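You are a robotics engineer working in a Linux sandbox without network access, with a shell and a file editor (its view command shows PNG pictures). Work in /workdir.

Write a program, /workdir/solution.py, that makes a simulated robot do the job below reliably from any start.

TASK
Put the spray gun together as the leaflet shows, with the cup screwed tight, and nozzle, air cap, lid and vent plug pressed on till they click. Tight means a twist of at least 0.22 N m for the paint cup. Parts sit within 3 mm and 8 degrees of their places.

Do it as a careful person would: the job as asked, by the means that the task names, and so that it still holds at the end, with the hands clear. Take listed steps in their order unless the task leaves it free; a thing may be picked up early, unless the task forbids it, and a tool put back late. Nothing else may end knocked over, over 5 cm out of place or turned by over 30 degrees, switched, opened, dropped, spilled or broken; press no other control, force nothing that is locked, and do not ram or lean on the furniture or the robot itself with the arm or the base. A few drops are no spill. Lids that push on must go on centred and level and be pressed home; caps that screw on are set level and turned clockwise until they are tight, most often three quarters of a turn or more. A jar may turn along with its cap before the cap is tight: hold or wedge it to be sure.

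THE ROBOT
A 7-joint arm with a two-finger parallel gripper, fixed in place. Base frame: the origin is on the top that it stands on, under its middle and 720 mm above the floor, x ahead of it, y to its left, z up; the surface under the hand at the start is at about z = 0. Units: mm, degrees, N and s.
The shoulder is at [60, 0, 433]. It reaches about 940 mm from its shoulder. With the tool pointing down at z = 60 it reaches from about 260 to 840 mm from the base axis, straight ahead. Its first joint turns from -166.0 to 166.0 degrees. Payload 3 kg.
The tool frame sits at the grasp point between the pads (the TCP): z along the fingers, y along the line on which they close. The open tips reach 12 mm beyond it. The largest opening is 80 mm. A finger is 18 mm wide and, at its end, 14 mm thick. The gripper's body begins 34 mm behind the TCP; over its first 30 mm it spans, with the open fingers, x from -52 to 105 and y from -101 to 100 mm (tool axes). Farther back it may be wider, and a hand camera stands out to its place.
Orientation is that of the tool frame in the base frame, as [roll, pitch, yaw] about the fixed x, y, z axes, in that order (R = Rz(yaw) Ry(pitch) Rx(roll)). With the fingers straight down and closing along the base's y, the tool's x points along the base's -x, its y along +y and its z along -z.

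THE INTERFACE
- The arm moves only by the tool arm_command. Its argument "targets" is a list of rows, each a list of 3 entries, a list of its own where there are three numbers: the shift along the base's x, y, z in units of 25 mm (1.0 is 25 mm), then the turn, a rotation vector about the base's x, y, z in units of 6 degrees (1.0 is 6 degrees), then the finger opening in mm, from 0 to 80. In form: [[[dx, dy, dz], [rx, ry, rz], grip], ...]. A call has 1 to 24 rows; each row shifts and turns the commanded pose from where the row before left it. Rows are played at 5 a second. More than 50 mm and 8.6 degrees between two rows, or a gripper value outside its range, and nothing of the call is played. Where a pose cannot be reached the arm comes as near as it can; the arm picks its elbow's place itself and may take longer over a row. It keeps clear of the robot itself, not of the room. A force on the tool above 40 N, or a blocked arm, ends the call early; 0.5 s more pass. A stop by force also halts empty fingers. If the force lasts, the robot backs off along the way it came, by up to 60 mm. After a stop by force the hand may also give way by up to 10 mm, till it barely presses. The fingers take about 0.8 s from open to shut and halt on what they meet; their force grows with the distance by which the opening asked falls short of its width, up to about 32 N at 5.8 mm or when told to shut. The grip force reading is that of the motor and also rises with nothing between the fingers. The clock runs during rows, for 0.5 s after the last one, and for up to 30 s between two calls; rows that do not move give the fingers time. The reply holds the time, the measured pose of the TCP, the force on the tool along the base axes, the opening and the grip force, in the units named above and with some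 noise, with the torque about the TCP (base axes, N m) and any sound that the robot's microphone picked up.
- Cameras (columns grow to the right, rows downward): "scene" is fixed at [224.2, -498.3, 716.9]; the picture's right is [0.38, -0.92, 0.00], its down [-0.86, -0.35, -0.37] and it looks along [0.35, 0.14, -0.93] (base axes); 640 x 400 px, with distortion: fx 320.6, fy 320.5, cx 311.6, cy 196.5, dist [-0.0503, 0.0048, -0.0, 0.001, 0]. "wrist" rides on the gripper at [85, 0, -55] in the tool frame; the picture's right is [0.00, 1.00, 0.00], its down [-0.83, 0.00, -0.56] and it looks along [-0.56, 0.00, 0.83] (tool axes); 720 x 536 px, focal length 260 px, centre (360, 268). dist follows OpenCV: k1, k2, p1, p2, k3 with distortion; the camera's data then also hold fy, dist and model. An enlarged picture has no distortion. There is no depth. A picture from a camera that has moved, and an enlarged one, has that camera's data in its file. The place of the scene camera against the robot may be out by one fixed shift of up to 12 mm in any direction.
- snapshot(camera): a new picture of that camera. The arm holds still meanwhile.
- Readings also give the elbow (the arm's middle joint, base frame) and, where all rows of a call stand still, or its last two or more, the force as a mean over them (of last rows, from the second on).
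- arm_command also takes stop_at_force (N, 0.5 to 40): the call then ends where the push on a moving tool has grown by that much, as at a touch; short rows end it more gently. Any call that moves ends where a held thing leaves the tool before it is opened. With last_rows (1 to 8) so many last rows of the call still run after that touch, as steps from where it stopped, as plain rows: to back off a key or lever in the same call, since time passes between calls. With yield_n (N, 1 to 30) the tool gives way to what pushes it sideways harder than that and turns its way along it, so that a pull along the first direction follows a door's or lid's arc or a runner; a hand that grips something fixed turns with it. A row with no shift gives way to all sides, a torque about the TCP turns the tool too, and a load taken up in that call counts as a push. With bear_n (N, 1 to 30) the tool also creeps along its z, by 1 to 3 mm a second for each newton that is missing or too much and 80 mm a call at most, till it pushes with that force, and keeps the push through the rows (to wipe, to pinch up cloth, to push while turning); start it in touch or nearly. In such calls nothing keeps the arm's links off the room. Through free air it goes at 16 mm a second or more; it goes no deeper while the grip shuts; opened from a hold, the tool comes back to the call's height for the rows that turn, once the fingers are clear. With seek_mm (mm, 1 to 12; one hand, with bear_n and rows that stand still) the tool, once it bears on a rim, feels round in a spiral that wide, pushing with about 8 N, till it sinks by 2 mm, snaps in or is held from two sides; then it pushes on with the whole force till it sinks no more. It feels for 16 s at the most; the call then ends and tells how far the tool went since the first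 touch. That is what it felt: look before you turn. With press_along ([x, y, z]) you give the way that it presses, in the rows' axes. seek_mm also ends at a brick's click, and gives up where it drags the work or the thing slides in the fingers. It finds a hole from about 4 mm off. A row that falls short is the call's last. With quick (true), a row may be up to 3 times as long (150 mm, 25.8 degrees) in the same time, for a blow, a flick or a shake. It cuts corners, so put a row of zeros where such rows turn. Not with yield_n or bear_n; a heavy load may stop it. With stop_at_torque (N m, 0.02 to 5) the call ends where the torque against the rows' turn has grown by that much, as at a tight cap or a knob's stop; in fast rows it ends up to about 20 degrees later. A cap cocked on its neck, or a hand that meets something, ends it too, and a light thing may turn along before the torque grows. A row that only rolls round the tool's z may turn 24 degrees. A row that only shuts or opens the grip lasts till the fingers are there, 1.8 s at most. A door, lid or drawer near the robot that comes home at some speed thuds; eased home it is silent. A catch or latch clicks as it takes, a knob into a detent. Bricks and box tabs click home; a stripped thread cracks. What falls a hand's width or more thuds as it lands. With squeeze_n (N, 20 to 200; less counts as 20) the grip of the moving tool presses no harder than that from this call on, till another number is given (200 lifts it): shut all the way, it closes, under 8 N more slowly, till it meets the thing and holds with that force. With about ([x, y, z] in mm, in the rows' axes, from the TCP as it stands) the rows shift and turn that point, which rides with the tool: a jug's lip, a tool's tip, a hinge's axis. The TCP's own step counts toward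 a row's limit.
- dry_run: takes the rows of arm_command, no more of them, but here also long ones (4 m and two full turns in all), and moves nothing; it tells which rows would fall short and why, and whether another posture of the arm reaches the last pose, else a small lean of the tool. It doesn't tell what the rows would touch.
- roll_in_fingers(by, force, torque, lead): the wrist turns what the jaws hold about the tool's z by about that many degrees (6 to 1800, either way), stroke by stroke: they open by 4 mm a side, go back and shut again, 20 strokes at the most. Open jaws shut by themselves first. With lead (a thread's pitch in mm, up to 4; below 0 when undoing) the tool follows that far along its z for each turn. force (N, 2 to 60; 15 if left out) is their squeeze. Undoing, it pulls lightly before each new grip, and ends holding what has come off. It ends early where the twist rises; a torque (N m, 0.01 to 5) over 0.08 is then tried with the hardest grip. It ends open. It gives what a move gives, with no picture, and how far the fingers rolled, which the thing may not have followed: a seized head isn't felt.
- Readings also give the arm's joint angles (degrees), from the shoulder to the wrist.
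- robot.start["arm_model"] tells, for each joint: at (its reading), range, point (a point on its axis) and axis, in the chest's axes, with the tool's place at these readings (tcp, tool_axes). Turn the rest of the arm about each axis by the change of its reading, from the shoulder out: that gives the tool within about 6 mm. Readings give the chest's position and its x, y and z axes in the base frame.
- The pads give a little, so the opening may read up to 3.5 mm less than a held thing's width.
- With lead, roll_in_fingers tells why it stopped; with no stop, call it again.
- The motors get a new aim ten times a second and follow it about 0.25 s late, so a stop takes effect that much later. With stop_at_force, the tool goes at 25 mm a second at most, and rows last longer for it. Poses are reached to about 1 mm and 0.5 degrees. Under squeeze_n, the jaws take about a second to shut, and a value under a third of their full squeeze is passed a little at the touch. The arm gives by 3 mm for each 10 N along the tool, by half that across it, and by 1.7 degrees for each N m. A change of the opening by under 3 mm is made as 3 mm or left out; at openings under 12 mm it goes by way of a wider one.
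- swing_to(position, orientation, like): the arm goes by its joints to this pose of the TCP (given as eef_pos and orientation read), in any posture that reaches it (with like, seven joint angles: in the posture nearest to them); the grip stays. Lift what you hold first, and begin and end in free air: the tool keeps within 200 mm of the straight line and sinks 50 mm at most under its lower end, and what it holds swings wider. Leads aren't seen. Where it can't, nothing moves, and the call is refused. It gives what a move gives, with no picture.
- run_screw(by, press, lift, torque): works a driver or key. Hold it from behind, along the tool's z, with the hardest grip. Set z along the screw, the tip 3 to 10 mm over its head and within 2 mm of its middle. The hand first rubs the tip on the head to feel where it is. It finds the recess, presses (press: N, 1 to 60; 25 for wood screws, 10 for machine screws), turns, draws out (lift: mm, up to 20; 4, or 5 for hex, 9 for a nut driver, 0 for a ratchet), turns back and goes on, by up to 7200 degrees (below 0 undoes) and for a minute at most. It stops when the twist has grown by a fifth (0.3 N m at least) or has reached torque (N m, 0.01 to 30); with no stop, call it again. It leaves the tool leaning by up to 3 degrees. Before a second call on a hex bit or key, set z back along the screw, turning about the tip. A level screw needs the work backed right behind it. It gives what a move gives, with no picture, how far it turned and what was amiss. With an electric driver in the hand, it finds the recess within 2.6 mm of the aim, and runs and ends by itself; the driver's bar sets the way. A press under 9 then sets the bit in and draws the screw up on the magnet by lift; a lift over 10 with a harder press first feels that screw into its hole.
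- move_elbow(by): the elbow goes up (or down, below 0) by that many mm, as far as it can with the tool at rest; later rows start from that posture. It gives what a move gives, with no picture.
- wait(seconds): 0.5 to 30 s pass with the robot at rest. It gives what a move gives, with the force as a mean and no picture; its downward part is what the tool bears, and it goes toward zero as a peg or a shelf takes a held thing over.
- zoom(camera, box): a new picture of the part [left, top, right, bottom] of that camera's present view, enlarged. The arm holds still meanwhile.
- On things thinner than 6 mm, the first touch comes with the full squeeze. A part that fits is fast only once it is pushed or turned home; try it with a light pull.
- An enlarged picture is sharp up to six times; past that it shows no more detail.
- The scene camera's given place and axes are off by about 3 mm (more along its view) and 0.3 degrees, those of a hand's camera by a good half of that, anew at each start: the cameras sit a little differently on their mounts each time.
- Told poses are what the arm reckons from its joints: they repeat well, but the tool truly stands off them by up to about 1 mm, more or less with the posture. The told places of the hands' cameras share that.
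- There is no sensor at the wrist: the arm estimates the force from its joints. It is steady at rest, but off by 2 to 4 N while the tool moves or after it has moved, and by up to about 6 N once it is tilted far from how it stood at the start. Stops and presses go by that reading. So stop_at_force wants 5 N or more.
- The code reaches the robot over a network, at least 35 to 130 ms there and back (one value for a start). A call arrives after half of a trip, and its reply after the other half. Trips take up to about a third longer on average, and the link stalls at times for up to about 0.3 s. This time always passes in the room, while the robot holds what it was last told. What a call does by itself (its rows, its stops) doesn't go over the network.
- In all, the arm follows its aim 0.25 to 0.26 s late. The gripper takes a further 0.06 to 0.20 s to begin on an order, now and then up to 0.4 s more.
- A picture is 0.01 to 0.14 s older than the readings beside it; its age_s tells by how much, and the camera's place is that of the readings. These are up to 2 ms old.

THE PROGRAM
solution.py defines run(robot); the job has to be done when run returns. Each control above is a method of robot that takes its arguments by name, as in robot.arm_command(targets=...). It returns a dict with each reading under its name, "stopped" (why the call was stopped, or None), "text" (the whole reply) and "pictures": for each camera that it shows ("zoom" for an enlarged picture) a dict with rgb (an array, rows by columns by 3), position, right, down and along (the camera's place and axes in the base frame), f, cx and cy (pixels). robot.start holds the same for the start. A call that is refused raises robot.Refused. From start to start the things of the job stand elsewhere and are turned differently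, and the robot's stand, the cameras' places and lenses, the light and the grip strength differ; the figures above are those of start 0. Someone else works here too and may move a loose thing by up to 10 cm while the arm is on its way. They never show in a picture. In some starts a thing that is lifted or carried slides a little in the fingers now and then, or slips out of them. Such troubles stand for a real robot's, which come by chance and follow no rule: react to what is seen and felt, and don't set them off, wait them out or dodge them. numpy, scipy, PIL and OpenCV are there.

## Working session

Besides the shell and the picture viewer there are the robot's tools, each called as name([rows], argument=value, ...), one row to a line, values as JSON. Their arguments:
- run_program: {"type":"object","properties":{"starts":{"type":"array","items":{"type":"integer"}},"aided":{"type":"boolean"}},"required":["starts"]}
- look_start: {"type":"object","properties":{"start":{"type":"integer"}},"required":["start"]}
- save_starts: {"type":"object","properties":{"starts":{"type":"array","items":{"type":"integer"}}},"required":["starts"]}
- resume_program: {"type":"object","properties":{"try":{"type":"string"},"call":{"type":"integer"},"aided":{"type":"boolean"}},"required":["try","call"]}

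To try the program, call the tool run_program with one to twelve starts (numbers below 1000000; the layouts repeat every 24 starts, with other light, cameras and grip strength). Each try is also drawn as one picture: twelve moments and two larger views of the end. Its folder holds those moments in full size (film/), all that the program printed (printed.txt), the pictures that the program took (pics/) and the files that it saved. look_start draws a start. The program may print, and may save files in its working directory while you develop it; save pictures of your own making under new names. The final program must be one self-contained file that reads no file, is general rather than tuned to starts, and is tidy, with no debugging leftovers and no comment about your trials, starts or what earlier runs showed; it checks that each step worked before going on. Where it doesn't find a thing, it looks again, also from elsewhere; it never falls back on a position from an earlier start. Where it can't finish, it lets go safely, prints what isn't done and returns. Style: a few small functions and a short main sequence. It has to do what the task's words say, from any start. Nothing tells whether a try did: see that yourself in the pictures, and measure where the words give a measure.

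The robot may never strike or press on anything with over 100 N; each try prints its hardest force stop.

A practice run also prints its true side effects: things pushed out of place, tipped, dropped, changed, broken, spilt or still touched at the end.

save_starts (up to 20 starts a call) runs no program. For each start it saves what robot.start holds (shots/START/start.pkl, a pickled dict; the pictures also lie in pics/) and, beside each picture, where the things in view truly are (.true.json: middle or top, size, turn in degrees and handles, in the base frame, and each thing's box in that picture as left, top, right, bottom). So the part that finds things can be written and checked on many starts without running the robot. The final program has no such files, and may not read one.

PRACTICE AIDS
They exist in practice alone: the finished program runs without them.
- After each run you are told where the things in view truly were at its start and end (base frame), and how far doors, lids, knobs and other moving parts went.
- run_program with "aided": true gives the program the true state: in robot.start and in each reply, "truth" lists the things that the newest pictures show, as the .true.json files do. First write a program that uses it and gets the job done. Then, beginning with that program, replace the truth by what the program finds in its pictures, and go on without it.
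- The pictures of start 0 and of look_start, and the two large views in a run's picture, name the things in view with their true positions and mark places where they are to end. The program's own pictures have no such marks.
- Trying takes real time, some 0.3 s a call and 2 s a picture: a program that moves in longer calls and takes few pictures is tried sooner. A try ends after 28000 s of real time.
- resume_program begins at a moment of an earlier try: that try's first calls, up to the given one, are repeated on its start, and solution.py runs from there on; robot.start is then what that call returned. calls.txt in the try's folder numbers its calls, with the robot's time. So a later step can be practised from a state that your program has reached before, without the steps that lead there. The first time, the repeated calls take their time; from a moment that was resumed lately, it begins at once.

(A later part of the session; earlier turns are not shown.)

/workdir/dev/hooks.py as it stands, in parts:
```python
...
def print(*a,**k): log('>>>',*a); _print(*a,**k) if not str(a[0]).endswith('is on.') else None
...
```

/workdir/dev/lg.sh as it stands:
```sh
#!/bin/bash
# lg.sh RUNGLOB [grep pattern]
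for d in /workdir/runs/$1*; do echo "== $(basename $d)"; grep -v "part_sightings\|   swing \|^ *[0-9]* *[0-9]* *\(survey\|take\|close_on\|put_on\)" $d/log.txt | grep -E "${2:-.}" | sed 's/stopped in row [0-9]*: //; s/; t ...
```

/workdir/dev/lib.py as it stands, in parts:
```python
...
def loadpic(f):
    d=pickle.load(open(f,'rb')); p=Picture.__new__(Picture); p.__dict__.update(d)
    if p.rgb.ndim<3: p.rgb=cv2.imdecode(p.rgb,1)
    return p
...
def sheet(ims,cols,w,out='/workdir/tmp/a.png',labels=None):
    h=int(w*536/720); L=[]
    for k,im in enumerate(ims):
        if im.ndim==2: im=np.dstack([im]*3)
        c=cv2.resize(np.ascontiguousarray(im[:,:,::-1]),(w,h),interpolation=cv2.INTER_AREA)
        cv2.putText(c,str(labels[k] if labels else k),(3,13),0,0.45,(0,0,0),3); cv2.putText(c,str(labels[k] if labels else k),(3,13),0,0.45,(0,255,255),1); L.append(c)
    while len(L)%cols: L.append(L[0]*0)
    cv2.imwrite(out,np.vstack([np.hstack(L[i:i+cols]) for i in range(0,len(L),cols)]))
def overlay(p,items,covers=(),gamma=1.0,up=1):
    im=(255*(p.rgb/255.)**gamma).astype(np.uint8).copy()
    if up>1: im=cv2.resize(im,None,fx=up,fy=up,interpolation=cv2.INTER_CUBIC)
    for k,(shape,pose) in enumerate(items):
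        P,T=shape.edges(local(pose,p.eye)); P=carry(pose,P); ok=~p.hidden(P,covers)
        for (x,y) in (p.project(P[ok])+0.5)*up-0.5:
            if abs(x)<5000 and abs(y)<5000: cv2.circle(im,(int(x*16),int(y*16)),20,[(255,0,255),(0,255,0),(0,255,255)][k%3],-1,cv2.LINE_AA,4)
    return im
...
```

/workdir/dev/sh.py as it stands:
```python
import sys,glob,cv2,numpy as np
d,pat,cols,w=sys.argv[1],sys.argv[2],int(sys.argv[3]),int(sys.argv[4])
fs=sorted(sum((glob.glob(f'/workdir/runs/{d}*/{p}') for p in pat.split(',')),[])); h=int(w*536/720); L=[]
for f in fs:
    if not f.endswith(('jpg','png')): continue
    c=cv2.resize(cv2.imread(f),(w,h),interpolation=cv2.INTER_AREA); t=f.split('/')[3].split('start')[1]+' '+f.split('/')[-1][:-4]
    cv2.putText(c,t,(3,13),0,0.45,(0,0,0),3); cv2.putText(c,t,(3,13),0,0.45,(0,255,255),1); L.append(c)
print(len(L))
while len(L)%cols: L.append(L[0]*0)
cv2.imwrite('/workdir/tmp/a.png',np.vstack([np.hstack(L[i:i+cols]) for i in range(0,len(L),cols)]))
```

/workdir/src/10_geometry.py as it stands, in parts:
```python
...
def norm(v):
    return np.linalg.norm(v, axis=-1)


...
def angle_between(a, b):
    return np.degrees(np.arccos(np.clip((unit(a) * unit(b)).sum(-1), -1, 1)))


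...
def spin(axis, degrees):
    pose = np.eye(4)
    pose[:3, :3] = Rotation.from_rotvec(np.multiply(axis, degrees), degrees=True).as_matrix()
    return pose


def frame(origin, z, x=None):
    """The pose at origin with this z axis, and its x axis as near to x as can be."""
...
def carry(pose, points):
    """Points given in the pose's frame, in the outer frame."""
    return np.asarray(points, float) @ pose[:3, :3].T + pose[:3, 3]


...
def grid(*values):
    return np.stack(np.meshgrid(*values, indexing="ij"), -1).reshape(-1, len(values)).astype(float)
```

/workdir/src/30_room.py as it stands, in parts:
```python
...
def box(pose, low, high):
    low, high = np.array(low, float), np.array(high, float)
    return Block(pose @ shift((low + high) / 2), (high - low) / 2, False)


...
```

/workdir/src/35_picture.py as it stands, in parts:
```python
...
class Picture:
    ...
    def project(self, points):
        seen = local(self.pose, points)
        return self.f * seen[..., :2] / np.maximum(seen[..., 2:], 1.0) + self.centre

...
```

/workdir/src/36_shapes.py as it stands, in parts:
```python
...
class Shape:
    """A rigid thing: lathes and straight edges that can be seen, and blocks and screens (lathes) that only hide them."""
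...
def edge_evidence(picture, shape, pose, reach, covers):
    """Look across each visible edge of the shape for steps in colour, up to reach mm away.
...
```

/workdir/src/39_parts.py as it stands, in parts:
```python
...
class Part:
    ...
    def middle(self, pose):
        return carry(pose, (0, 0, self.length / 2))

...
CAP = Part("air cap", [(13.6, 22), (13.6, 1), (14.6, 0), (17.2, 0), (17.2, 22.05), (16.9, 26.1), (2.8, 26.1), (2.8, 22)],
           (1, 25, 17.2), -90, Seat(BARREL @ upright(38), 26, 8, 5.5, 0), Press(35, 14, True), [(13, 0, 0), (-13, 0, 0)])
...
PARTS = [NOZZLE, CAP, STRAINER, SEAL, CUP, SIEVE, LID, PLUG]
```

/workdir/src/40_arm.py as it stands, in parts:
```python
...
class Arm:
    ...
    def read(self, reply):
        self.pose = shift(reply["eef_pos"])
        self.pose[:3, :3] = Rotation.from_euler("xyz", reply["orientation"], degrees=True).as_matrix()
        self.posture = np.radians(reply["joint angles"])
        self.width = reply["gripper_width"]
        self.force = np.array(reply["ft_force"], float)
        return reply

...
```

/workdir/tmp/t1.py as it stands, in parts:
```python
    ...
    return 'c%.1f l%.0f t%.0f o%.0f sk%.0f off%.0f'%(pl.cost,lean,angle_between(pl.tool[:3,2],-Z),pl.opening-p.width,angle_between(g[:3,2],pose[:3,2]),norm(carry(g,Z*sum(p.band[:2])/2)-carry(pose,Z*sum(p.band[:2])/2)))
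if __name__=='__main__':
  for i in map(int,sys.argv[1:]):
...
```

```bash
cd /workdir; dev/lg.sh 026_start6 | sed -n '/lid is on/,$p' | grep -v "look_at_seat\|look_before\|best_sight" | cut -c1-190 | head -70
```

```text
 372 572 >>> The lid is on.
 372 572 choose_taking vent plug MOVE c6.1 lean -82 tilt 8 open 14 held [-12.46 0. 9.88] at [-174. -6. 8.] 9.7s
 391 608 look_in_hand True [0.35 0.28 -0.15 -0. 1.16 -0.02] 0.93 w 14.5 err [0.33 0.46 0.6 ] v065_handventplug 0.1s
 391 608 lay_down
 392 610 . swing_to {} at [-174.83 -128.8 80.5 ] F [0.35 -0.07 1.9 ] w 0.0 the held thing left the tool []
 408 635 identify v068_survey [] 0.5s
 408 635 choose_taking vent plug direct c2.2 lean 23 tilt 22 open 12 held [6.47 0. 18.83] at [-185. -115. 10.] 3.1s
 413 645 choose_taking vent plug MOVE c6.4 lean 135 tilt 45 open 12 held [4.14 -0. -0.94] at [-183. -115. 10.] 48.5s
 431 698 look_in_hand True [0.32 -0.3 -0.23 0.05 -0.27 0.05] 0.89 w 14.5 err [0.84 -0.11 0.21] v072_handventplug 0.1s
 431 698 lay_down
 441 712 choose_taking vent plug direct c2.1 lean 22 tilt 23 open 12 held [6.47 0. 18.83] at [-317. -280. 10.] 6.3s
 447 725 choose_taking vent plug MOVE c6.1 lean 135 tilt 45 open 12 held [4.14 0. -0.94] at [-320. -281. 10.] 92.8s
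 463 774 look_in_hand True [0.57 0.11 -0.2 0.13 0.31 0.03] 0.90 w 14.5 err [-0.1 -0.03 -0.08] v077_handventplug 0.1s
 463 774 lay_down
 473 790 choose_taking vent plug MOVE c6.0 lean 135 tilt 45 open 12 held [4.66 0. -1.46] at [-319. -281. 10.] 91.0s
 490 837 look_in_hand True [0.09 0.07 -0.45 -0.11 0.16 -0.1 ] 0.89 w 14.7 err [0.65 0.34 0.48] v080_handventplug 0.1s
 490 837 lay_down
 500 854 choose_taking vent plug MOVE c6.0 lean 135 tilt 45 open 12 held [4.66 0. -1.46] at [-319. -280. 10.] 88.8s
 517 901 look_in_hand True [0.18 -0.19 0.2 0.05 0.24 -0.09] 0.88 w 14.5 err [0.52 -0.08 -0.1 ] v083_handventplug 0.1s
 517 901 lay_down
 529 920 >>> Trouble with the vent plug: it could not be taken the right way.
 529 920 get_clear
 529 920 choose_taking vent plug MOVE c6.0 lean 135 tilt 45 open 12 held [4.66 0. -1.46] at [-318. -279. 10.] 85.1s
 546 968 look_in_hand True [0.14 0.28 -0.09 -0.14 0.54 -0.04] 0.88 w 14.5 err [-0.21 -0.34 -0.44] v086_handventplug 0.1s
 546 968 lay_down
 557 986 choose_taking vent plug MOVE c6.0 lean 135 tilt 45 open 12 held [4.66 0. -1.46] at [-319. -280. 10.] 93.8s
 574 1034 look_in_hand True [0.26 0.09 0.07 -0.01 0.27 0.13] 0.89 w 14.7 err [0.15 -0.1 0.14] v089_handventplug 0.1s
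 574 1034 lay_down
 585 1050 choose_taking vent plug MOVE c6.0 lean 135 tilt 45 open 12 held [4.66 0. -1.46] at [-320. -280. 10.] 88.4s
 599 1096 look_in_hand True [0.39 0.19 0.31 -0.04 0.48 -0.08] 0.88 w 14.5 err [0.27 -0.17 -0.14] v092_handventplug 0.1s
 599 1096 lay_down
 610 1113 choose_taking vent plug MOVE c6.0 lean 135 tilt 45 open 12 held [4.66 0. -1.46] at [-319. -281. 10.] 89.1s
 627 1162 look_in_hand True [0.25 -0.06 -0.07 0.05 0.45 -0.09] 0.89 w 14.8 err [-0.19 -0.35 -0.35] v095_handventplug 0.1s
 627 1162 lay_down
 638 1180 choose_taking vent plug direct c2.1 lean 22 tilt 22 open 12 held [6.47 0. 18.83] at [-318. -280. 10.] 4.8s
 644 1191 choose_taking vent plug MOVE c6.1 lean 135 tilt 45 open 12 held [4.14 0. -0.94] at [-320. -282. 10.] 87.3s
 658 1240 look_in_hand True [-0.12 -0.01 0.07 0.1 0.16 0.1 ] 0.89 w 14.5 err [-0.07 0.39 -0.31] v100_handventplug 0.1s
 658 1240 lay_down
 668 1255 >>> Trouble with the vent plug: it could not be taken the right way.
 668 1255 get_clear
 668 1255 choose_taking vent plug MOVE c6.0 lean 135 tilt 45 open 12 held [4.66 -0. -1.46] at [-320. -281. 10.] 88.1s
 683 1301 look_in_hand True [-0.31 0.04 -0.89 -0.12 0.19 -0.02] 0.87 w 14.5 err [0.21 0.18 0.82] v103_handventplug 0.1s
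 683 1301 lay_down
 687 1308 . {'stop_at_force': 6} at [-317.46 -280.89 16. ] F [-1.63 1.77 1.6 ] w 14.8 FSTOP []
 694 1317 choose_taking vent plug MOVE c5.9 lean 135 tilt 45 open 12 held [4.66 -0. -1.46] at [-318. -281. 10.] 82.4s
 711 1365 look_in_hand True [0.43 0.08 0.04 0.04 0.36 0.04] 0.89 w 14.5 err [0.37 -0.05 0.38] v106_handventplug 0.0s
 711 1365 lay_down
 721 1381 choose_taking vent plug MOVE c6.0 lean 135 tilt 45 open 12 held [4.66 0. -1.46] at [-319. -281. 10.] 82.7s
 738 1428 look_in_hand True [-0.47 -0.03 0.34 0.02 0.37 0.02] 0.88 w 14.5 err [0.11 -0.3 -0.76] v109_handventplug 0.1s
 738 1428 lay_down
 749 1444 choose_taking vent plug MOVE c6.0 lean 135 tilt 45 open 12 held [4.66 0. -1.46] at [-319. -280. 10.] 83.6s
 764 1490 . {} at [-288.12 -276.28 59.5 ] F [-0.07 1.06 0.4 ] w 0.0 the held thing left the tool []
 764 1490 >>> Trouble with the vent plug: a move was stopped: the held thing left the tool.
 764 1490 get_clear
 767 1494 identify v112_survey [] 0.4s
 767 1494 choose_taking vent plug direct c4.7 lean 45 tilt 45 open 12 held [8.24 -0. 19.92] at [-303. -266. 8.] 0.1s
 785 1515 look_in_hand True [0.21 0.21 0.02 0.27 -0.09 -0.17] 0.89 w 14.5 err [0.46 -0.63 0.08] v114_handventplug 0.1s
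 789 1524 look_in_hand True [0.2 0.02 0.17 0.06 -5.02 -0.05] 0.71 w 14.5 err [1.23 0.49 0.14] v115_handventplug 0.1s
 798 1535 . {'stop_at_force': 8} at [4.57 -3.99 281.2 ] F [-1.41 -0.28 5.4 ] w 14.5 FSTOP []
 799 1541 . {'bear_n': 10, 'seek_mm': 2.5} at [5.85 -4.27 281.3 ] F [-2.76 -0.5 4.1 ] w 14.5 SANK ['went: [1.1, 0.6, 0.3]']
 800 1544 . {'stop_at_force': 15} at [5.71 -4.7 279. ] F [-1.27 1.27 5. ] w 14.5 FSTOP []
 802 1545 look_on_gun [0.07 0.04 4.42] 0.96 col 0.50 HELD tilt 1.4 [-0.09 0.25 5. ] v118_onventplug 1.3s
 802 1545 feel_in True 1.3s
 807 1552 look_on_gun [-0.02 -0.02 5.78] 0.82 col 0.79 tilt 6.8 [-1.51 1.66 5. ] v119_onventplug 1.2s
 816 1566 . {'stop_at_force': 7} at [1.18 -0.03 292.3 ] F [-0.71 -0.71 3.8 ] w 3.4 FSTOP []
 817 1572 . {'stop_at_force': 24} at [3.37 -2.79 285.7 ] F [2.34 -4.6 24.1 ] w 3.4 ['heard: snap']
 820 1576 press_home True heard: snap 0.4s
 822 1577 look_on_gun [0.01 0.03 0.2 ] 0.88 col 0.99 tilt 0.6 [-0.09 0.25 0. ] v120_onventplug 1.2s
 822 1577 >>> The vent plug is on.
```

```bash
cd /workdir; python3 dev/sh.py 026_start0 'v013*,v014*,v015*,v020*,v021*,v027*' 3 520
```

```text
6
```

View /workdir/tmp/a.png

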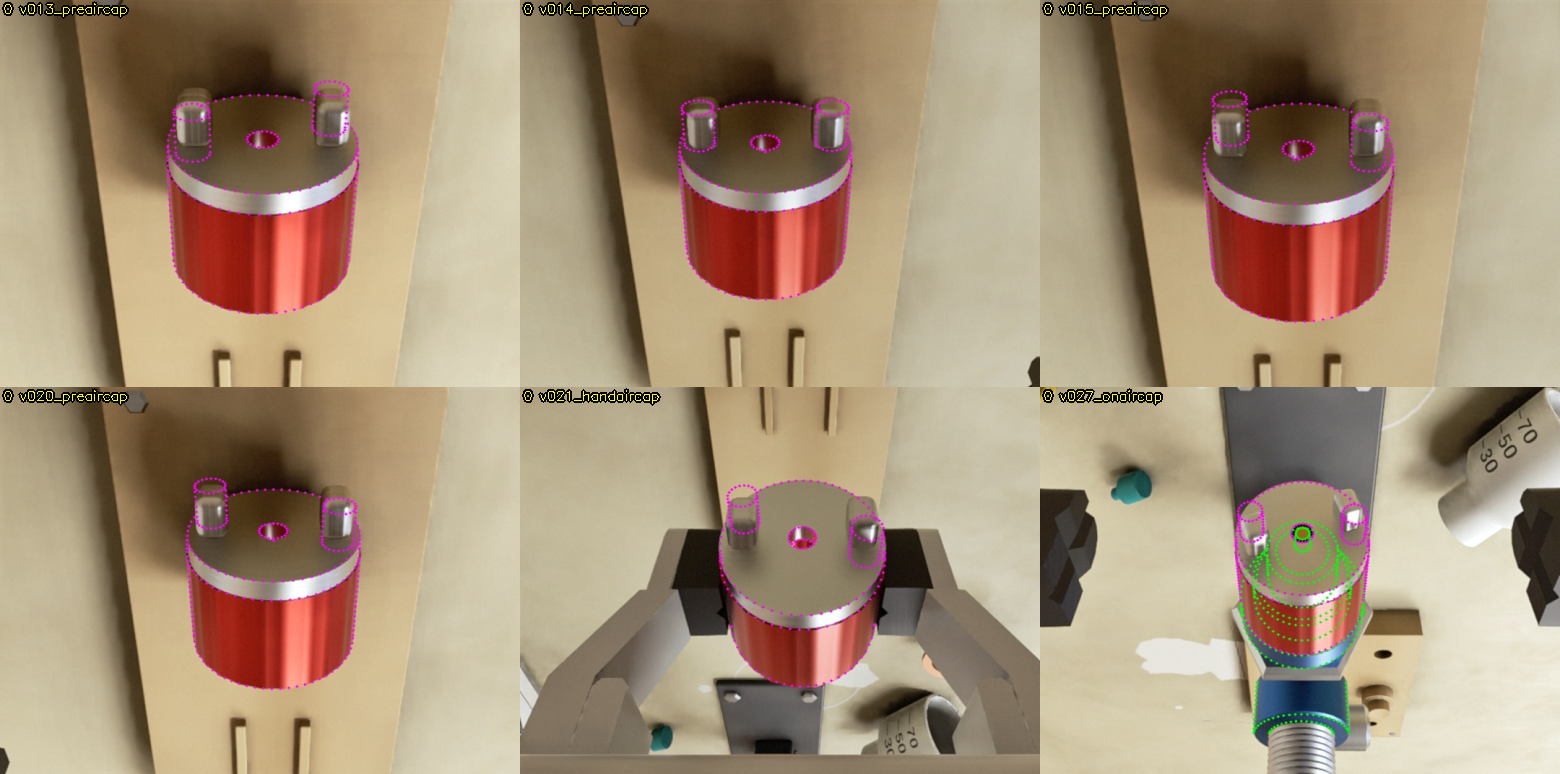

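```bash
cd /workdir; cat > tmp/v1.py <<'E'
exec(open('/workdir/dev/lib.py').read())
fs=sorted(glob.glob('/workdir/runs/02[2-6]*/v*handaircap.pkl'))[::2]+sorted(glob.glob('/workdir/runs/02[26]*/v*onaircap.pkl'))[2::3]
print(fs)
ims=[]
for f in fs[:12]:
    p=loadpic(f); pose=p.items[0]; c=p.project(carry(pose,(0,0,28))); s=p.f/norm(carry(pose,(0,0,28))-p.eye); k=720/(48*s)
    M=np.array([[k,0,360-k*c[0]],[0,k,268-k*c[1]]]); im=cv2.warpAffine(p.rgb,M,(720,536),flags=cv2.INTER_CUBIC)
    ims.append((255*(im/255.)**0.8).astype(np.uint8))
sheet(ims,4,400,labels=[f.split('/')[3] for f in fs])
E
python3 tmp/v1.py
```

```text
['/workdir/runs/022_start1/v015_handaircap.pkl', '/workdir/runs/022_start1/v017_handaircap.pkl', '/workdir/runs/022_start1/v019_handaircap.pkl', '/workdir/runs/022_start1/v021_handaircap.pkl', '/workdir/runs/022_start3/v018_handaircap.pkl', '/workdir/runs/022_start5/v021_handaircap.pkl', '/workdir/runs/022_start8/v021_handaircap.pkl', '/workdir/runs/023_start1/v016_handaircap.pkl', '/workdir/runs/023_start1/v018_handaircap.pkl', '/workdir/runs/023_start1/v020_handaircap.pkl', '/workdir/runs/026_start0/v021_handaircap.pkl', '/workdir/runs/026_start1/v016_handaircap.pkl', '/workdir/runs/026_start6/v020_handaircap.pkl', '/workdir/runs/022_start3/v023_onaircap.pkl', '/workdir/runs/022_start5/v026_onaircap.pkl', '/workdir/runs/022_start8/v026_onaircap.pkl', '/workdir/runs/026_start0/v027_onaircap.pkl', '/workdir/runs/026_start6/v024_onaircap.pkl']
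```

View /workdir/tmp/a.png

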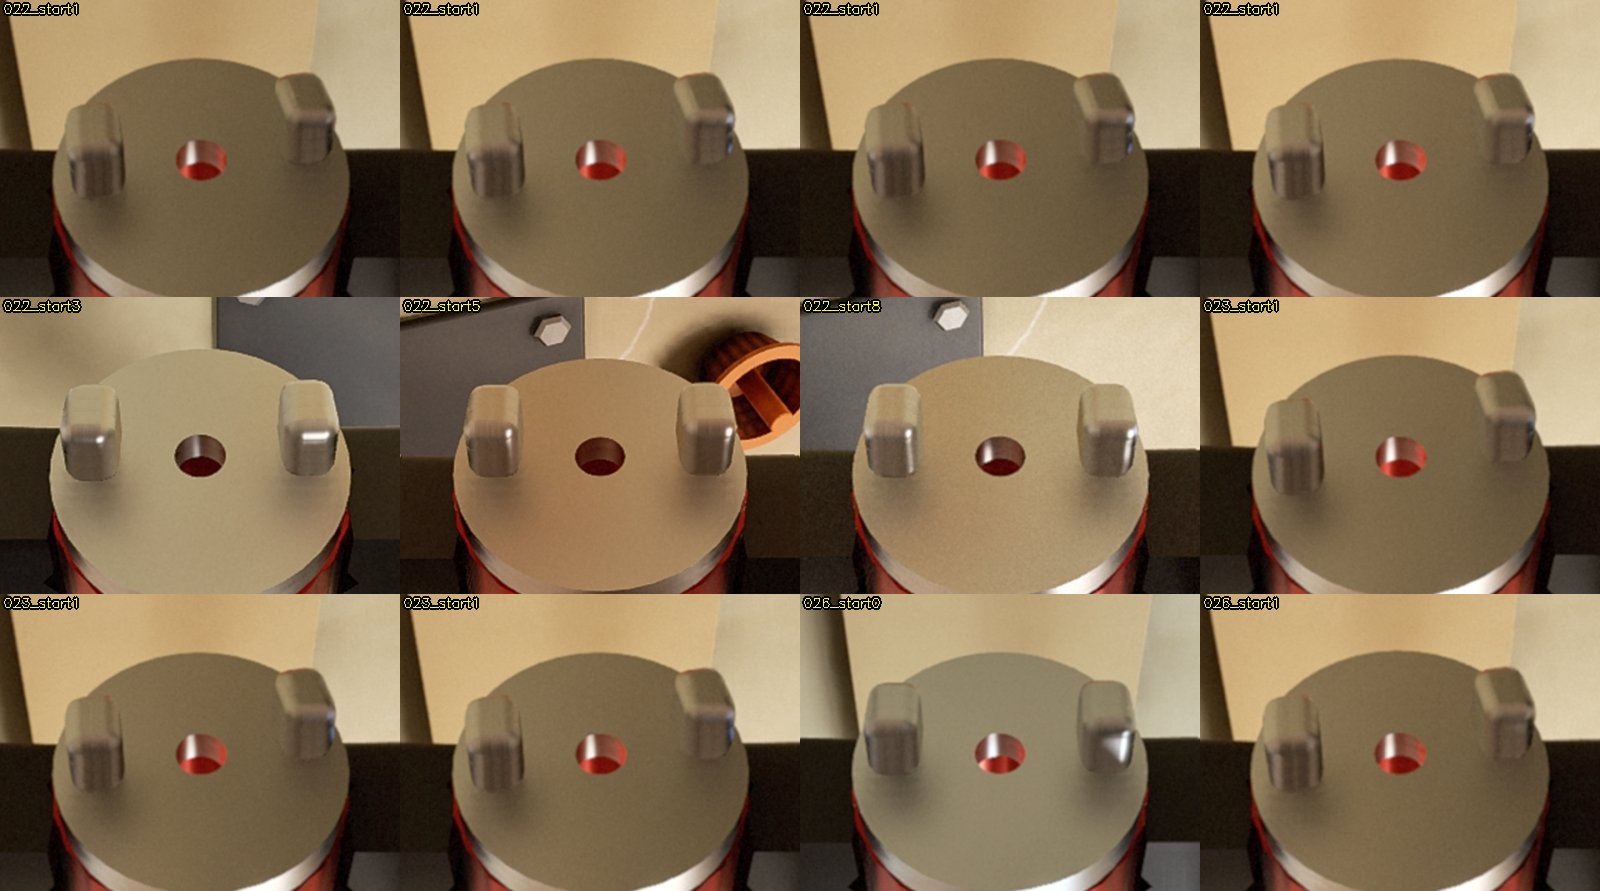

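```bash
cd /workdir; cat > tmp/h1.py <<'E'
exec(open('/workdir/dev/lib.py').read())
def box_edges(low,high):
    c=grid(*zip(low,high)); return [(a,b) for a in c for b in c if (a!=b).sum()==1 and (a<=b).all()]
def horn_shape(x0=9.7,x1=15.3,y=3.7,z=34.7):
    lines=[carry(spin(Z,t),e) for t in (0,180) for e in box_edges((x0,-y,26.1),(x1,y,z))]
    return Shape(lines=lines,blocks=[box(spin(Z,t),(x0+.3,-y+.3,26),(x1-.3,y-.3,z-.3)) for t in (0,180)],screens=CAP.shape.lathes[:1])
H=horn_shape()
def scan(p,pose,H=H,step=3):
    out=[]
    for r in np.arange(-90,90,step):
        _,off,st,sc=edge_evidence(p,H,pose@spin(Z,r),1.0,())
        out.append((st*np.exp(-0.5*(off/np.hypot(0.35,0.6/sc)[:,None])**2)).max(1).mean() if len(off)>20 else 0)
    return np.array(out)
if __name__=='__main__':
  fs=sorted(glob.glob('/workdir/runs/02[26]*/v*aircap.pkl')); fs=[f for f in fs if 'close' not in f and 'seat' not in f and 'start9' not in f and '022_start1' not in f]
  ims=[];L=[]
  for f in fs:
    p=loadpic(f); pose=p.items[0]; pose=frame(pose[:3,3],pose[:3,2],np.cross(Z,pose[:3,2]))
    t=time.time(); s=scan(p,pose); k=s.argmax(); far=np.abs((np.arange(60)-k+30)%60-30)>2
    print(f[14:],-90+3*k,'%.2f %.2f med %.2f'%(s[k],s[far].max(),np.median(s)),'view %.0f'%angle_between(p.eye-pose[:3,3],pose[:3,2]),'%.1fs'%(time.time()-t))
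    c=p.project(carry(pose,(0,0,28))); sc=p.f/norm(carry(pose,(0,0,28))-p.eye); kk=720/(48*sc)
    im=overlay(p,[(H,pose@spin(Z,-90+3*k))],gamma=0.8,up=3); c=(c+.5)*3-.5; kk/=3
    ims.append(cv2.warpAffine(im,np.array([[kk,0,360-kk*c[0]],[0,kk,268-kk*c[1]]]),(720,536),flags=cv2.INTER_CUBIC)); L.append(f[14:])
  sheet(ims[::3][:12],4,400,labels=L[::3])
E
python3 tmp/h1.py
```

```text
022_start3/v015_preaircap.pkl -6 0.48 0.42 med 0.21 view 49 0.3s
022_start3/v016_preaircap.pkl -6 0.49 0.43 med 0.21 view 49 0.3s
022_start3/v017_handaircap.pkl 3 0.42 0.36 med 0.14 view 29 0.3s
022_start3/v018_handaircap.pkl 18 0.44 0.35 med 0.14 view 29 0.3s
022_start3/v021_onaircap.pkl 24 0.48 0.42 med 0.14 view 29 0.3s
022_start3/v022_onaircap.pkl 18 0.45 0.45 med 0.19 view 45 0.3s
022_start3/v023_onaircap.pkl 24 0.42 0.30 med 0.15 view 30 0.3s
022_start5/v016_preaircap.pkl -6 0.48 0.48 med 0.20 view 50 0.3s
022_start5/v017_preaircap.pkl -6 0.47 0.44 med 0.20 view 50 0.3s
022_start5/v018_preaircap.pkl 6 0.47 0.47 med 0.20 view 50 0.4s
022_start5/v019_preaircap.pkl -6 0.47 0.46 med 0.20 view 50 0.3s
022_start5/v020_handaircap.pkl 0 0.40 0.34 med 0.16 view 32 0.3s
022_start5/v021_handaircap.pkl -15 0.45 0.41 med 0.21 view 32 0.3s
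022_start5/v024_onaircap.pkl -18 0.55 0.42 med 0.19 view 32 0.4s
022_start5/v025_onaircap.pkl -12 0.49 0.44 med 0.22 view 49 0.3s
022_start5/v026_onaircap.pkl -18 0.41 0.33 med 0.14 view 31 0.3s
022_start8/v016_preaircap.pkl 6 0.47 0.47 med 0.23 view 49 0.3s
022_start8/v017_preaircap.pkl -6 0.50 0.44 med 0.23 view 50 0.3s
022_start8/v018_preaircap.pkl 6 0.49 0.47 med 0.23 view 50 0.3s
022_start8/v019_preaircap.pkl 9 0.49 0.47 med 0.23 view 50 0.3s
022_start8/v020_handaircap.pkl 0 0.39 0.33 med 0.16 view 31 0.3s
022_start8/v021_handaircap.pkl -18 0.43 0.33 med 0.18 view 31 0.3s
022_start8/v024_onaircap.pkl -18 0.45 0.36 med 0.17 view 31 0.3s
022_start8/v025_onaircap.pkl -15 0.49 0.43 med 0.20 view 49 0.3s
022_start8/v026_onaircap.pkl -18 0.42 0.36 med 0.15 view 31 0.3s
026_start0/v013_preaircap.pkl 6 0.46 0.46 med 0.19 view 50 0.4s
026_start0/v014_preaircap.pkl -6 0.45 0.44 med 0.18 view 50 0.3s
026_start0/v015_preaircap.pkl -6 0.47 0.42 med 0.19 view 50 0.3s
026_start0/v016_preaircap.pkl -6 0.45 0.44 med 0.19 view 50 0.4s
026_start0/v017_preaircap.pkl -6 0.47 0.41 med 0.19 view 50 0.4s
026_start0/v018_preaircap.pkl -6 0.46 0.46 med 0.19 view 49 0.3s
026_start0/v019_preaircap.pkl -6 0.47 0.42 med 0.19 view 50 0.3s
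026_start0/v020_preaircap.pkl -6 0.47 0.44 med 0.19 view 50 0.3s
026_start0/v021_handaircap.pkl 0 0.40 0.33 med 0.15 view 31 0.3s
026_start0/v022_handaircap.pkl 21 0.42 0.37 med 0.15 view 31 0.3s
026_start0/v025_onaircap.pkl 18 0.39 0.32 med 0.16 view 31 0.3s
026_start0/v026_onaircap.pkl 24 0.45 0.44 med 0.18 view 49 0.3s
026_start0/v027_onaircap.pkl 18 0.44 0.33 med 0.15 view 32 0.3s
026_start1/v014_preaircap.pkl -6 0.41 0.40 med 0.22 view 50 0.3s
026_start1/v015_preaircap.pkl -6 0.43 0.41 med 0.22 view 49 0.3s
026_start1/v016_handaircap.pkl 0 0.41 0.32 med 0.13 view 31 0.3s
026_start1/v017_handaircap.pkl -18 0.47 0.35 med 0.15 view 31 0.3s
026_start1/v020_onaircap.pkl -21 0.46 0.35 med 0.16 view 31 0.3s
026_start1/v021_onaircap.pkl -18 0.44 0.39 med 0.18 view 46 0.3s
026_start6/v016_preaircap.pkl 6 0.46 0.46 med 0.24 view 56 0.4s
026_start6/v017_preaircap.pkl -6 0.47 0.44 med 0.24 view 56 0.3s
026_start6/v018_preaircap.pkl -6 0.46 0.45 med 0.25 view 56 0.3s
026_start6/v019_preaircap.pkl -6 0.49 0.45 med 0.24 view 56 0.3s
026_start6/v020_handaircap.pkl 6 0.38 0.37 med 0.18 view 38 0.3s
026_start6/v021_handaircap.pkl -15 0.42 0.41 med 0.23 view 41 0.3s
026_start6/v024_onaircap.pkl -15 0.44 0.43 med 0.19 view 41 0.3s
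026_start6/v025_onaircap.pkl -15 0.49 0.48 med 0.24 view 58 0.3s
026_start6/v026_onaircap.pkl -15 0.42 0.40 med 0.15 view 31 0.3s
```

View /workdir/tmp/a.png

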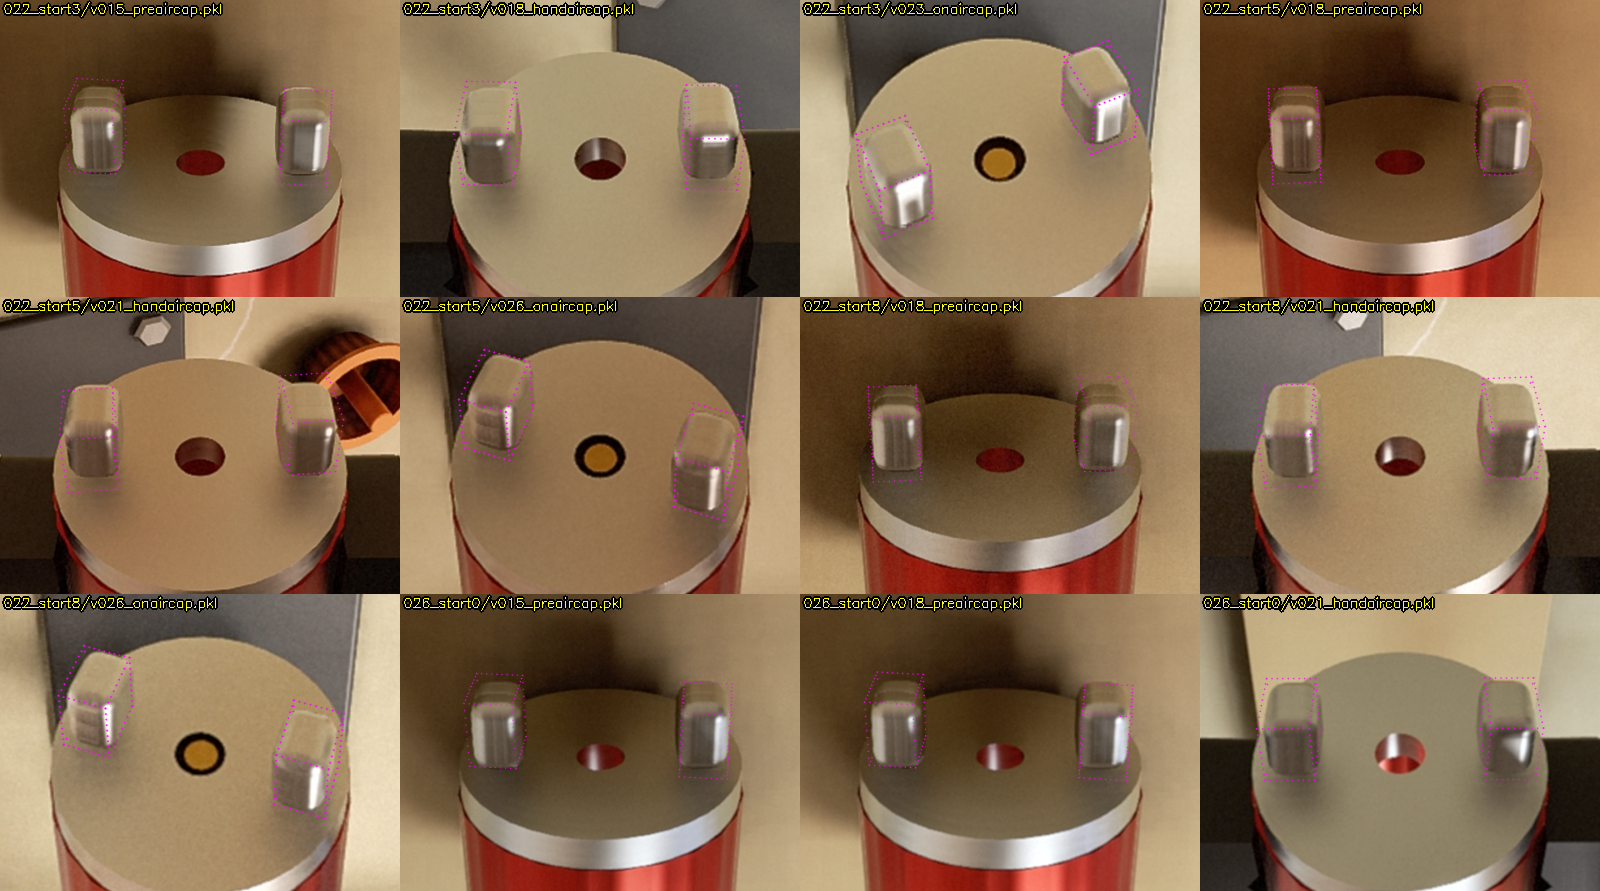

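```bash
cd /workdir; cat > tmp/h2.py <<'E'
__name__='x'; exec(open('/workdir/tmp/h1.py').read())
def horn_shape(x0,x1,y,z0,z):
    lines=[carry(spin(Z,t),e) for t in (0,180) for e in box_edges((x0,-y,z0),(x1,y,z))]
    return Shape(lines=lines,blocks=[box(spin(Z,t),(x0+.3,-y+.3,26),(x1-.3,y-.3,z-.3)) for t in (0,180)],screens=CAP.shape.lathes[:1])
def sc(p,pose,H):
    _,off,st,s=edge_evidence(p,H,pose,1.0,()); return (st*np.exp(-0.5*(off/np.hypot(0.35,0.6/s)[:,None])**2)).max(1).mean()
S=[('022_start3/v015_pre',0),('022_start3/v017_hand',0),('022_start5/v020_hand',0),('022_start5/v016_pre',0),('022_start8/v016_pre',0),('022_start8/v020_hand',0),('026_start0/v013_pre',0),('026_start0/v021_hand',0),('026_start6/v016_pre',0),('026_start0/v027_on',20),('022_start8/v026_on',-19),('022_start3/v023_on',21)]
P=[]
for n,r in S:
    p=loadpic('/workdir/runs/'+n+'aircap.pkl'); pose=p.items[0]; P.append((p,frame(pose[:3,3],pose[:3,2],np.cross(Z,pose[:3,2]))@spin(Z,r)))
x=np.array([9.9,15.1,3.2,26.5,34.2]); f=lambda x:(lambda H:np.mean([sc(p,q,H) for p,q in P]))(horn_shape(*x)); b=f(x)
for st in (0.4,0.4,0.2,0.2,0.1):
    for k in range(5):
        for d in (st,-st):
            y=x.copy(); y[k]+=d; v=f(y)
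            if v>b: b,x=v,y
    print(x,b)
H=horn_shape(*x)
for (p,q),n in zip(P,S):
    s=scan(p,q,H); k=s.argmax(); far=np.abs((np.arange(60)-k+30)%60-30)>2; print(n,-90+3*k,'%.2f %.2f'%(s[k],s[far].max()),s[24:37])
E
python3 tmp/h2.py
```

```text
[ 9.5 14.7  3.2 26.9 34.2] 0.5907348069288899
[ 9.1 14.7  3.2 27.3 34.2] 0.6183016291727615
[ 9.1 14.7  3.2 27.3 34. ] 0.6183154207510552
[ 9.1 14.7  3.2 27.3 34. ] 0.6183154207510552
[ 9.2 14.8  3.1 27.3 33.9] 0.6287201584838665
('022_start3/v015_pre', 0) 0 0.69 0.54 [0.37 0.41 0.47 0.51 0.56 0.63 0.69 0.68 0.61 0.54 0.43 0.37 0.36]
('022_start3/v017_hand', 0) 0 0.63 0.46 [0.34 0.34 0.39 0.41 0.49 0.56 0.63 0.62 0.57 0.46 0.41 0.38 0.36]
('022_start5/v020_hand', 0) 0 0.61 0.46 [0.35 0.37 0.39 0.43 0.52 0.59 0.61 0.61 0.55 0.46 0.39 0.35 0.34]
('022_start5/v016_pre', 0) 0 0.69 0.52 [0.39 0.45 0.47 0.52 0.59 0.65 0.69 0.67 0.6  0.52 0.46 0.43 0.4 ]
('022_start8/v016_pre', 0) 3 0.68 0.58 [0.41 0.45 0.47 0.52 0.58 0.64 0.68 0.68 0.63 0.55 0.48 0.44 0.41]
('022_start8/v020_hand', 0) 0 0.62 0.43 [0.34 0.37 0.39 0.43 0.51 0.57 0.62 0.6  0.51 0.43 0.38 0.34 0.34]
('026_start0/v013_pre', 0) 0 0.66 0.51 [0.35 0.42 0.45 0.51 0.58 0.63 0.66 0.65 0.59 0.5  0.45 0.42 0.38]
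('026_start0/v021_hand', 0) 0 0.65 0.44 [0.33 0.36 0.4  0.44 0.52 0.58 0.65 0.61 0.52 0.43 0.41 0.35 0.34]
('026_start6/v016_pre', 0) 0 0.68 0.54 [0.39 0.47 0.52 0.54 0.57 0.63 0.68 0.66 0.6  0.52 0.5  0.47 0.46]
('026_start0/v027_on', 20) -3 0.62 0.42 [0.37 0.4  0.42 0.43 0.52 0.62 0.56 0.45 0.37 0.32 0.29 0.28 0.25]
('022_start8/v026_on', -19) 0 0.59 0.40 [0.25 0.28 0.35 0.4  0.47 0.57 0.59 0.56 0.46 0.39 0.38 0.35 0.34]
('022_start3/v023_on', 21) 3 0.60 0.37 [0.3  0.29 0.29 0.32 0.36 0.4  0.48 0.6  0.55 0.46 0.37 0.32 0.28]
```

```bash
cd /workdir; cp -r src /workdir/dev/src_v1; cat > tmp/r2.py <<'E'
exec(open('/workdir/dev/lib.py').read())
for p in PARTS: print(p.name,[(round(float(angle_between(r[:3,2],Z))),round(p.middle(r)[2],1)) for r in p.rests])
E
python3 tmp/r2.py; cat tmp/r1.py; cat tmp/t3.py | head -40
```

```text
nozzle [(90, np.float64(9.4)), (0, np.float64(12.9)), (137, np.float64(10.6)), (57, np.float64(10.6))]
air cap [(0, np.float64(17.5)), (180, np.float64(17.5)), (90, np.float64(17.2))]
strainer [(180, np.float64(18.8)), (0, np.float64(18.8)), (97, np.float64(7.8))]
seal [(0, np.float64(2.2)), (90, np.float64(14.5))]
cup [(90, np.float64(25.1)), (180, np.float64(41.0)), (72, np.float64(26.4)), (0, np.float64(41.0))]
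sieve [(65, np.float64(21.6)), (0, np.float64(15.9)), (180, np.float64(15.9)), (150, np.float64(16.0))]
lid [(0, np.float64(18.0)), (180, np.float64(18.0)), (127, np.float64(17.7))]
vent plug [(90, np.float64(7.8)), (180, np.float64(9.9)), (0, np.float64(9.9)), (58, np.float64(7.7))]
__name__='x'
exec(open('/workdir/tmp/t1.py').read())
G,room,arm,bench=setup(2)
for p in PARTS: room.things.pop(p.name)
for p in PARTS:
    for rest in p.rests:
        out=[]
        for yaw in (0,90,200):
            pose=table_goal(room,bench,p,rest).poses[0]; c=p.middle(pose); pose=shift(c-Z)@spin(Z,yaw)@shift(-c)@pose
            room.things[p.name]=p.blocks(pose); t=time.time()
            plans=plan_taking(arm,p,pose,seat_goal(p,G@p.seat)); out.append((desc(p,plans[0],pose) if plans else 'NONE')+' %.0fs'%(time.time()-t))
        print(p.name,'e=%.0f'%angle_between(rest[:3,2],Z),out,flush=True)
    room.things[p.name]=p.blocks(G@p.seat)
exec(open('/workdir/dev/lib.py').read())
R={}
for i in map(int,sys.argv[2:]):
    G=MOUNTS[i][1]; bench=Bench(Room((0,0,2000)),G); cov=gun_blocks(G)+leaflet_blocks(LEAF[i])+STAND
    for part in PARTS:
        T=tpose(i,part); c=part.middle(T); n=SHORT[part]
        for name in (['survey00','survey01'] if sys.argv[1]=='s' else [n+'0',n+'1']):
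            if not os.path.exists(f'/workdir/data/{i}/{name}.pkl'): continue
            p=cpic(i,name); vis=p.holds(p.project(c),12) and not p.hidden(c[None],cov)[0]
            t=time.time(); S=part_sightings(p,part,bench,cov); t=time.time()-t
            good=[s for s in S if norm(part.middle(s.pose)-c)<7]; bad=[s for s in S if norm(part.middle(s.pose)-c)>30]
            ang=angle_between(good[0].pose[:3,2],T[:3,2]) if good else 0
            if part is PLUG and i in(2,9,16,21): ang=abs(ang-90) if good else 0
            if part is SEAL: ang=min(ang,180-ang)
            R.setdefault(n,[]).append((i,name[-2:],vis,good[0].score if good else 0,ang,bad[0].score if bad else 0,t))
for n,r in R.items():
    g=np.array([x[3] for x in r if x[2]]); b=np.array([x[5] for x in r])
    print(n,'true',np.percentile(g,[0,10,50]),'false',np.percentile(b,[50,90,100]),'t %.1f'%np.mean([x[6] for x in r]),[(x[0],x[1],round(float(x[3]),2),round(x[4]),round(float(x[5]),2)) for x in r if (x[2] and (x[3]<0.55 or x[4]>12 or x[5]>x[3]-0.05))])
```

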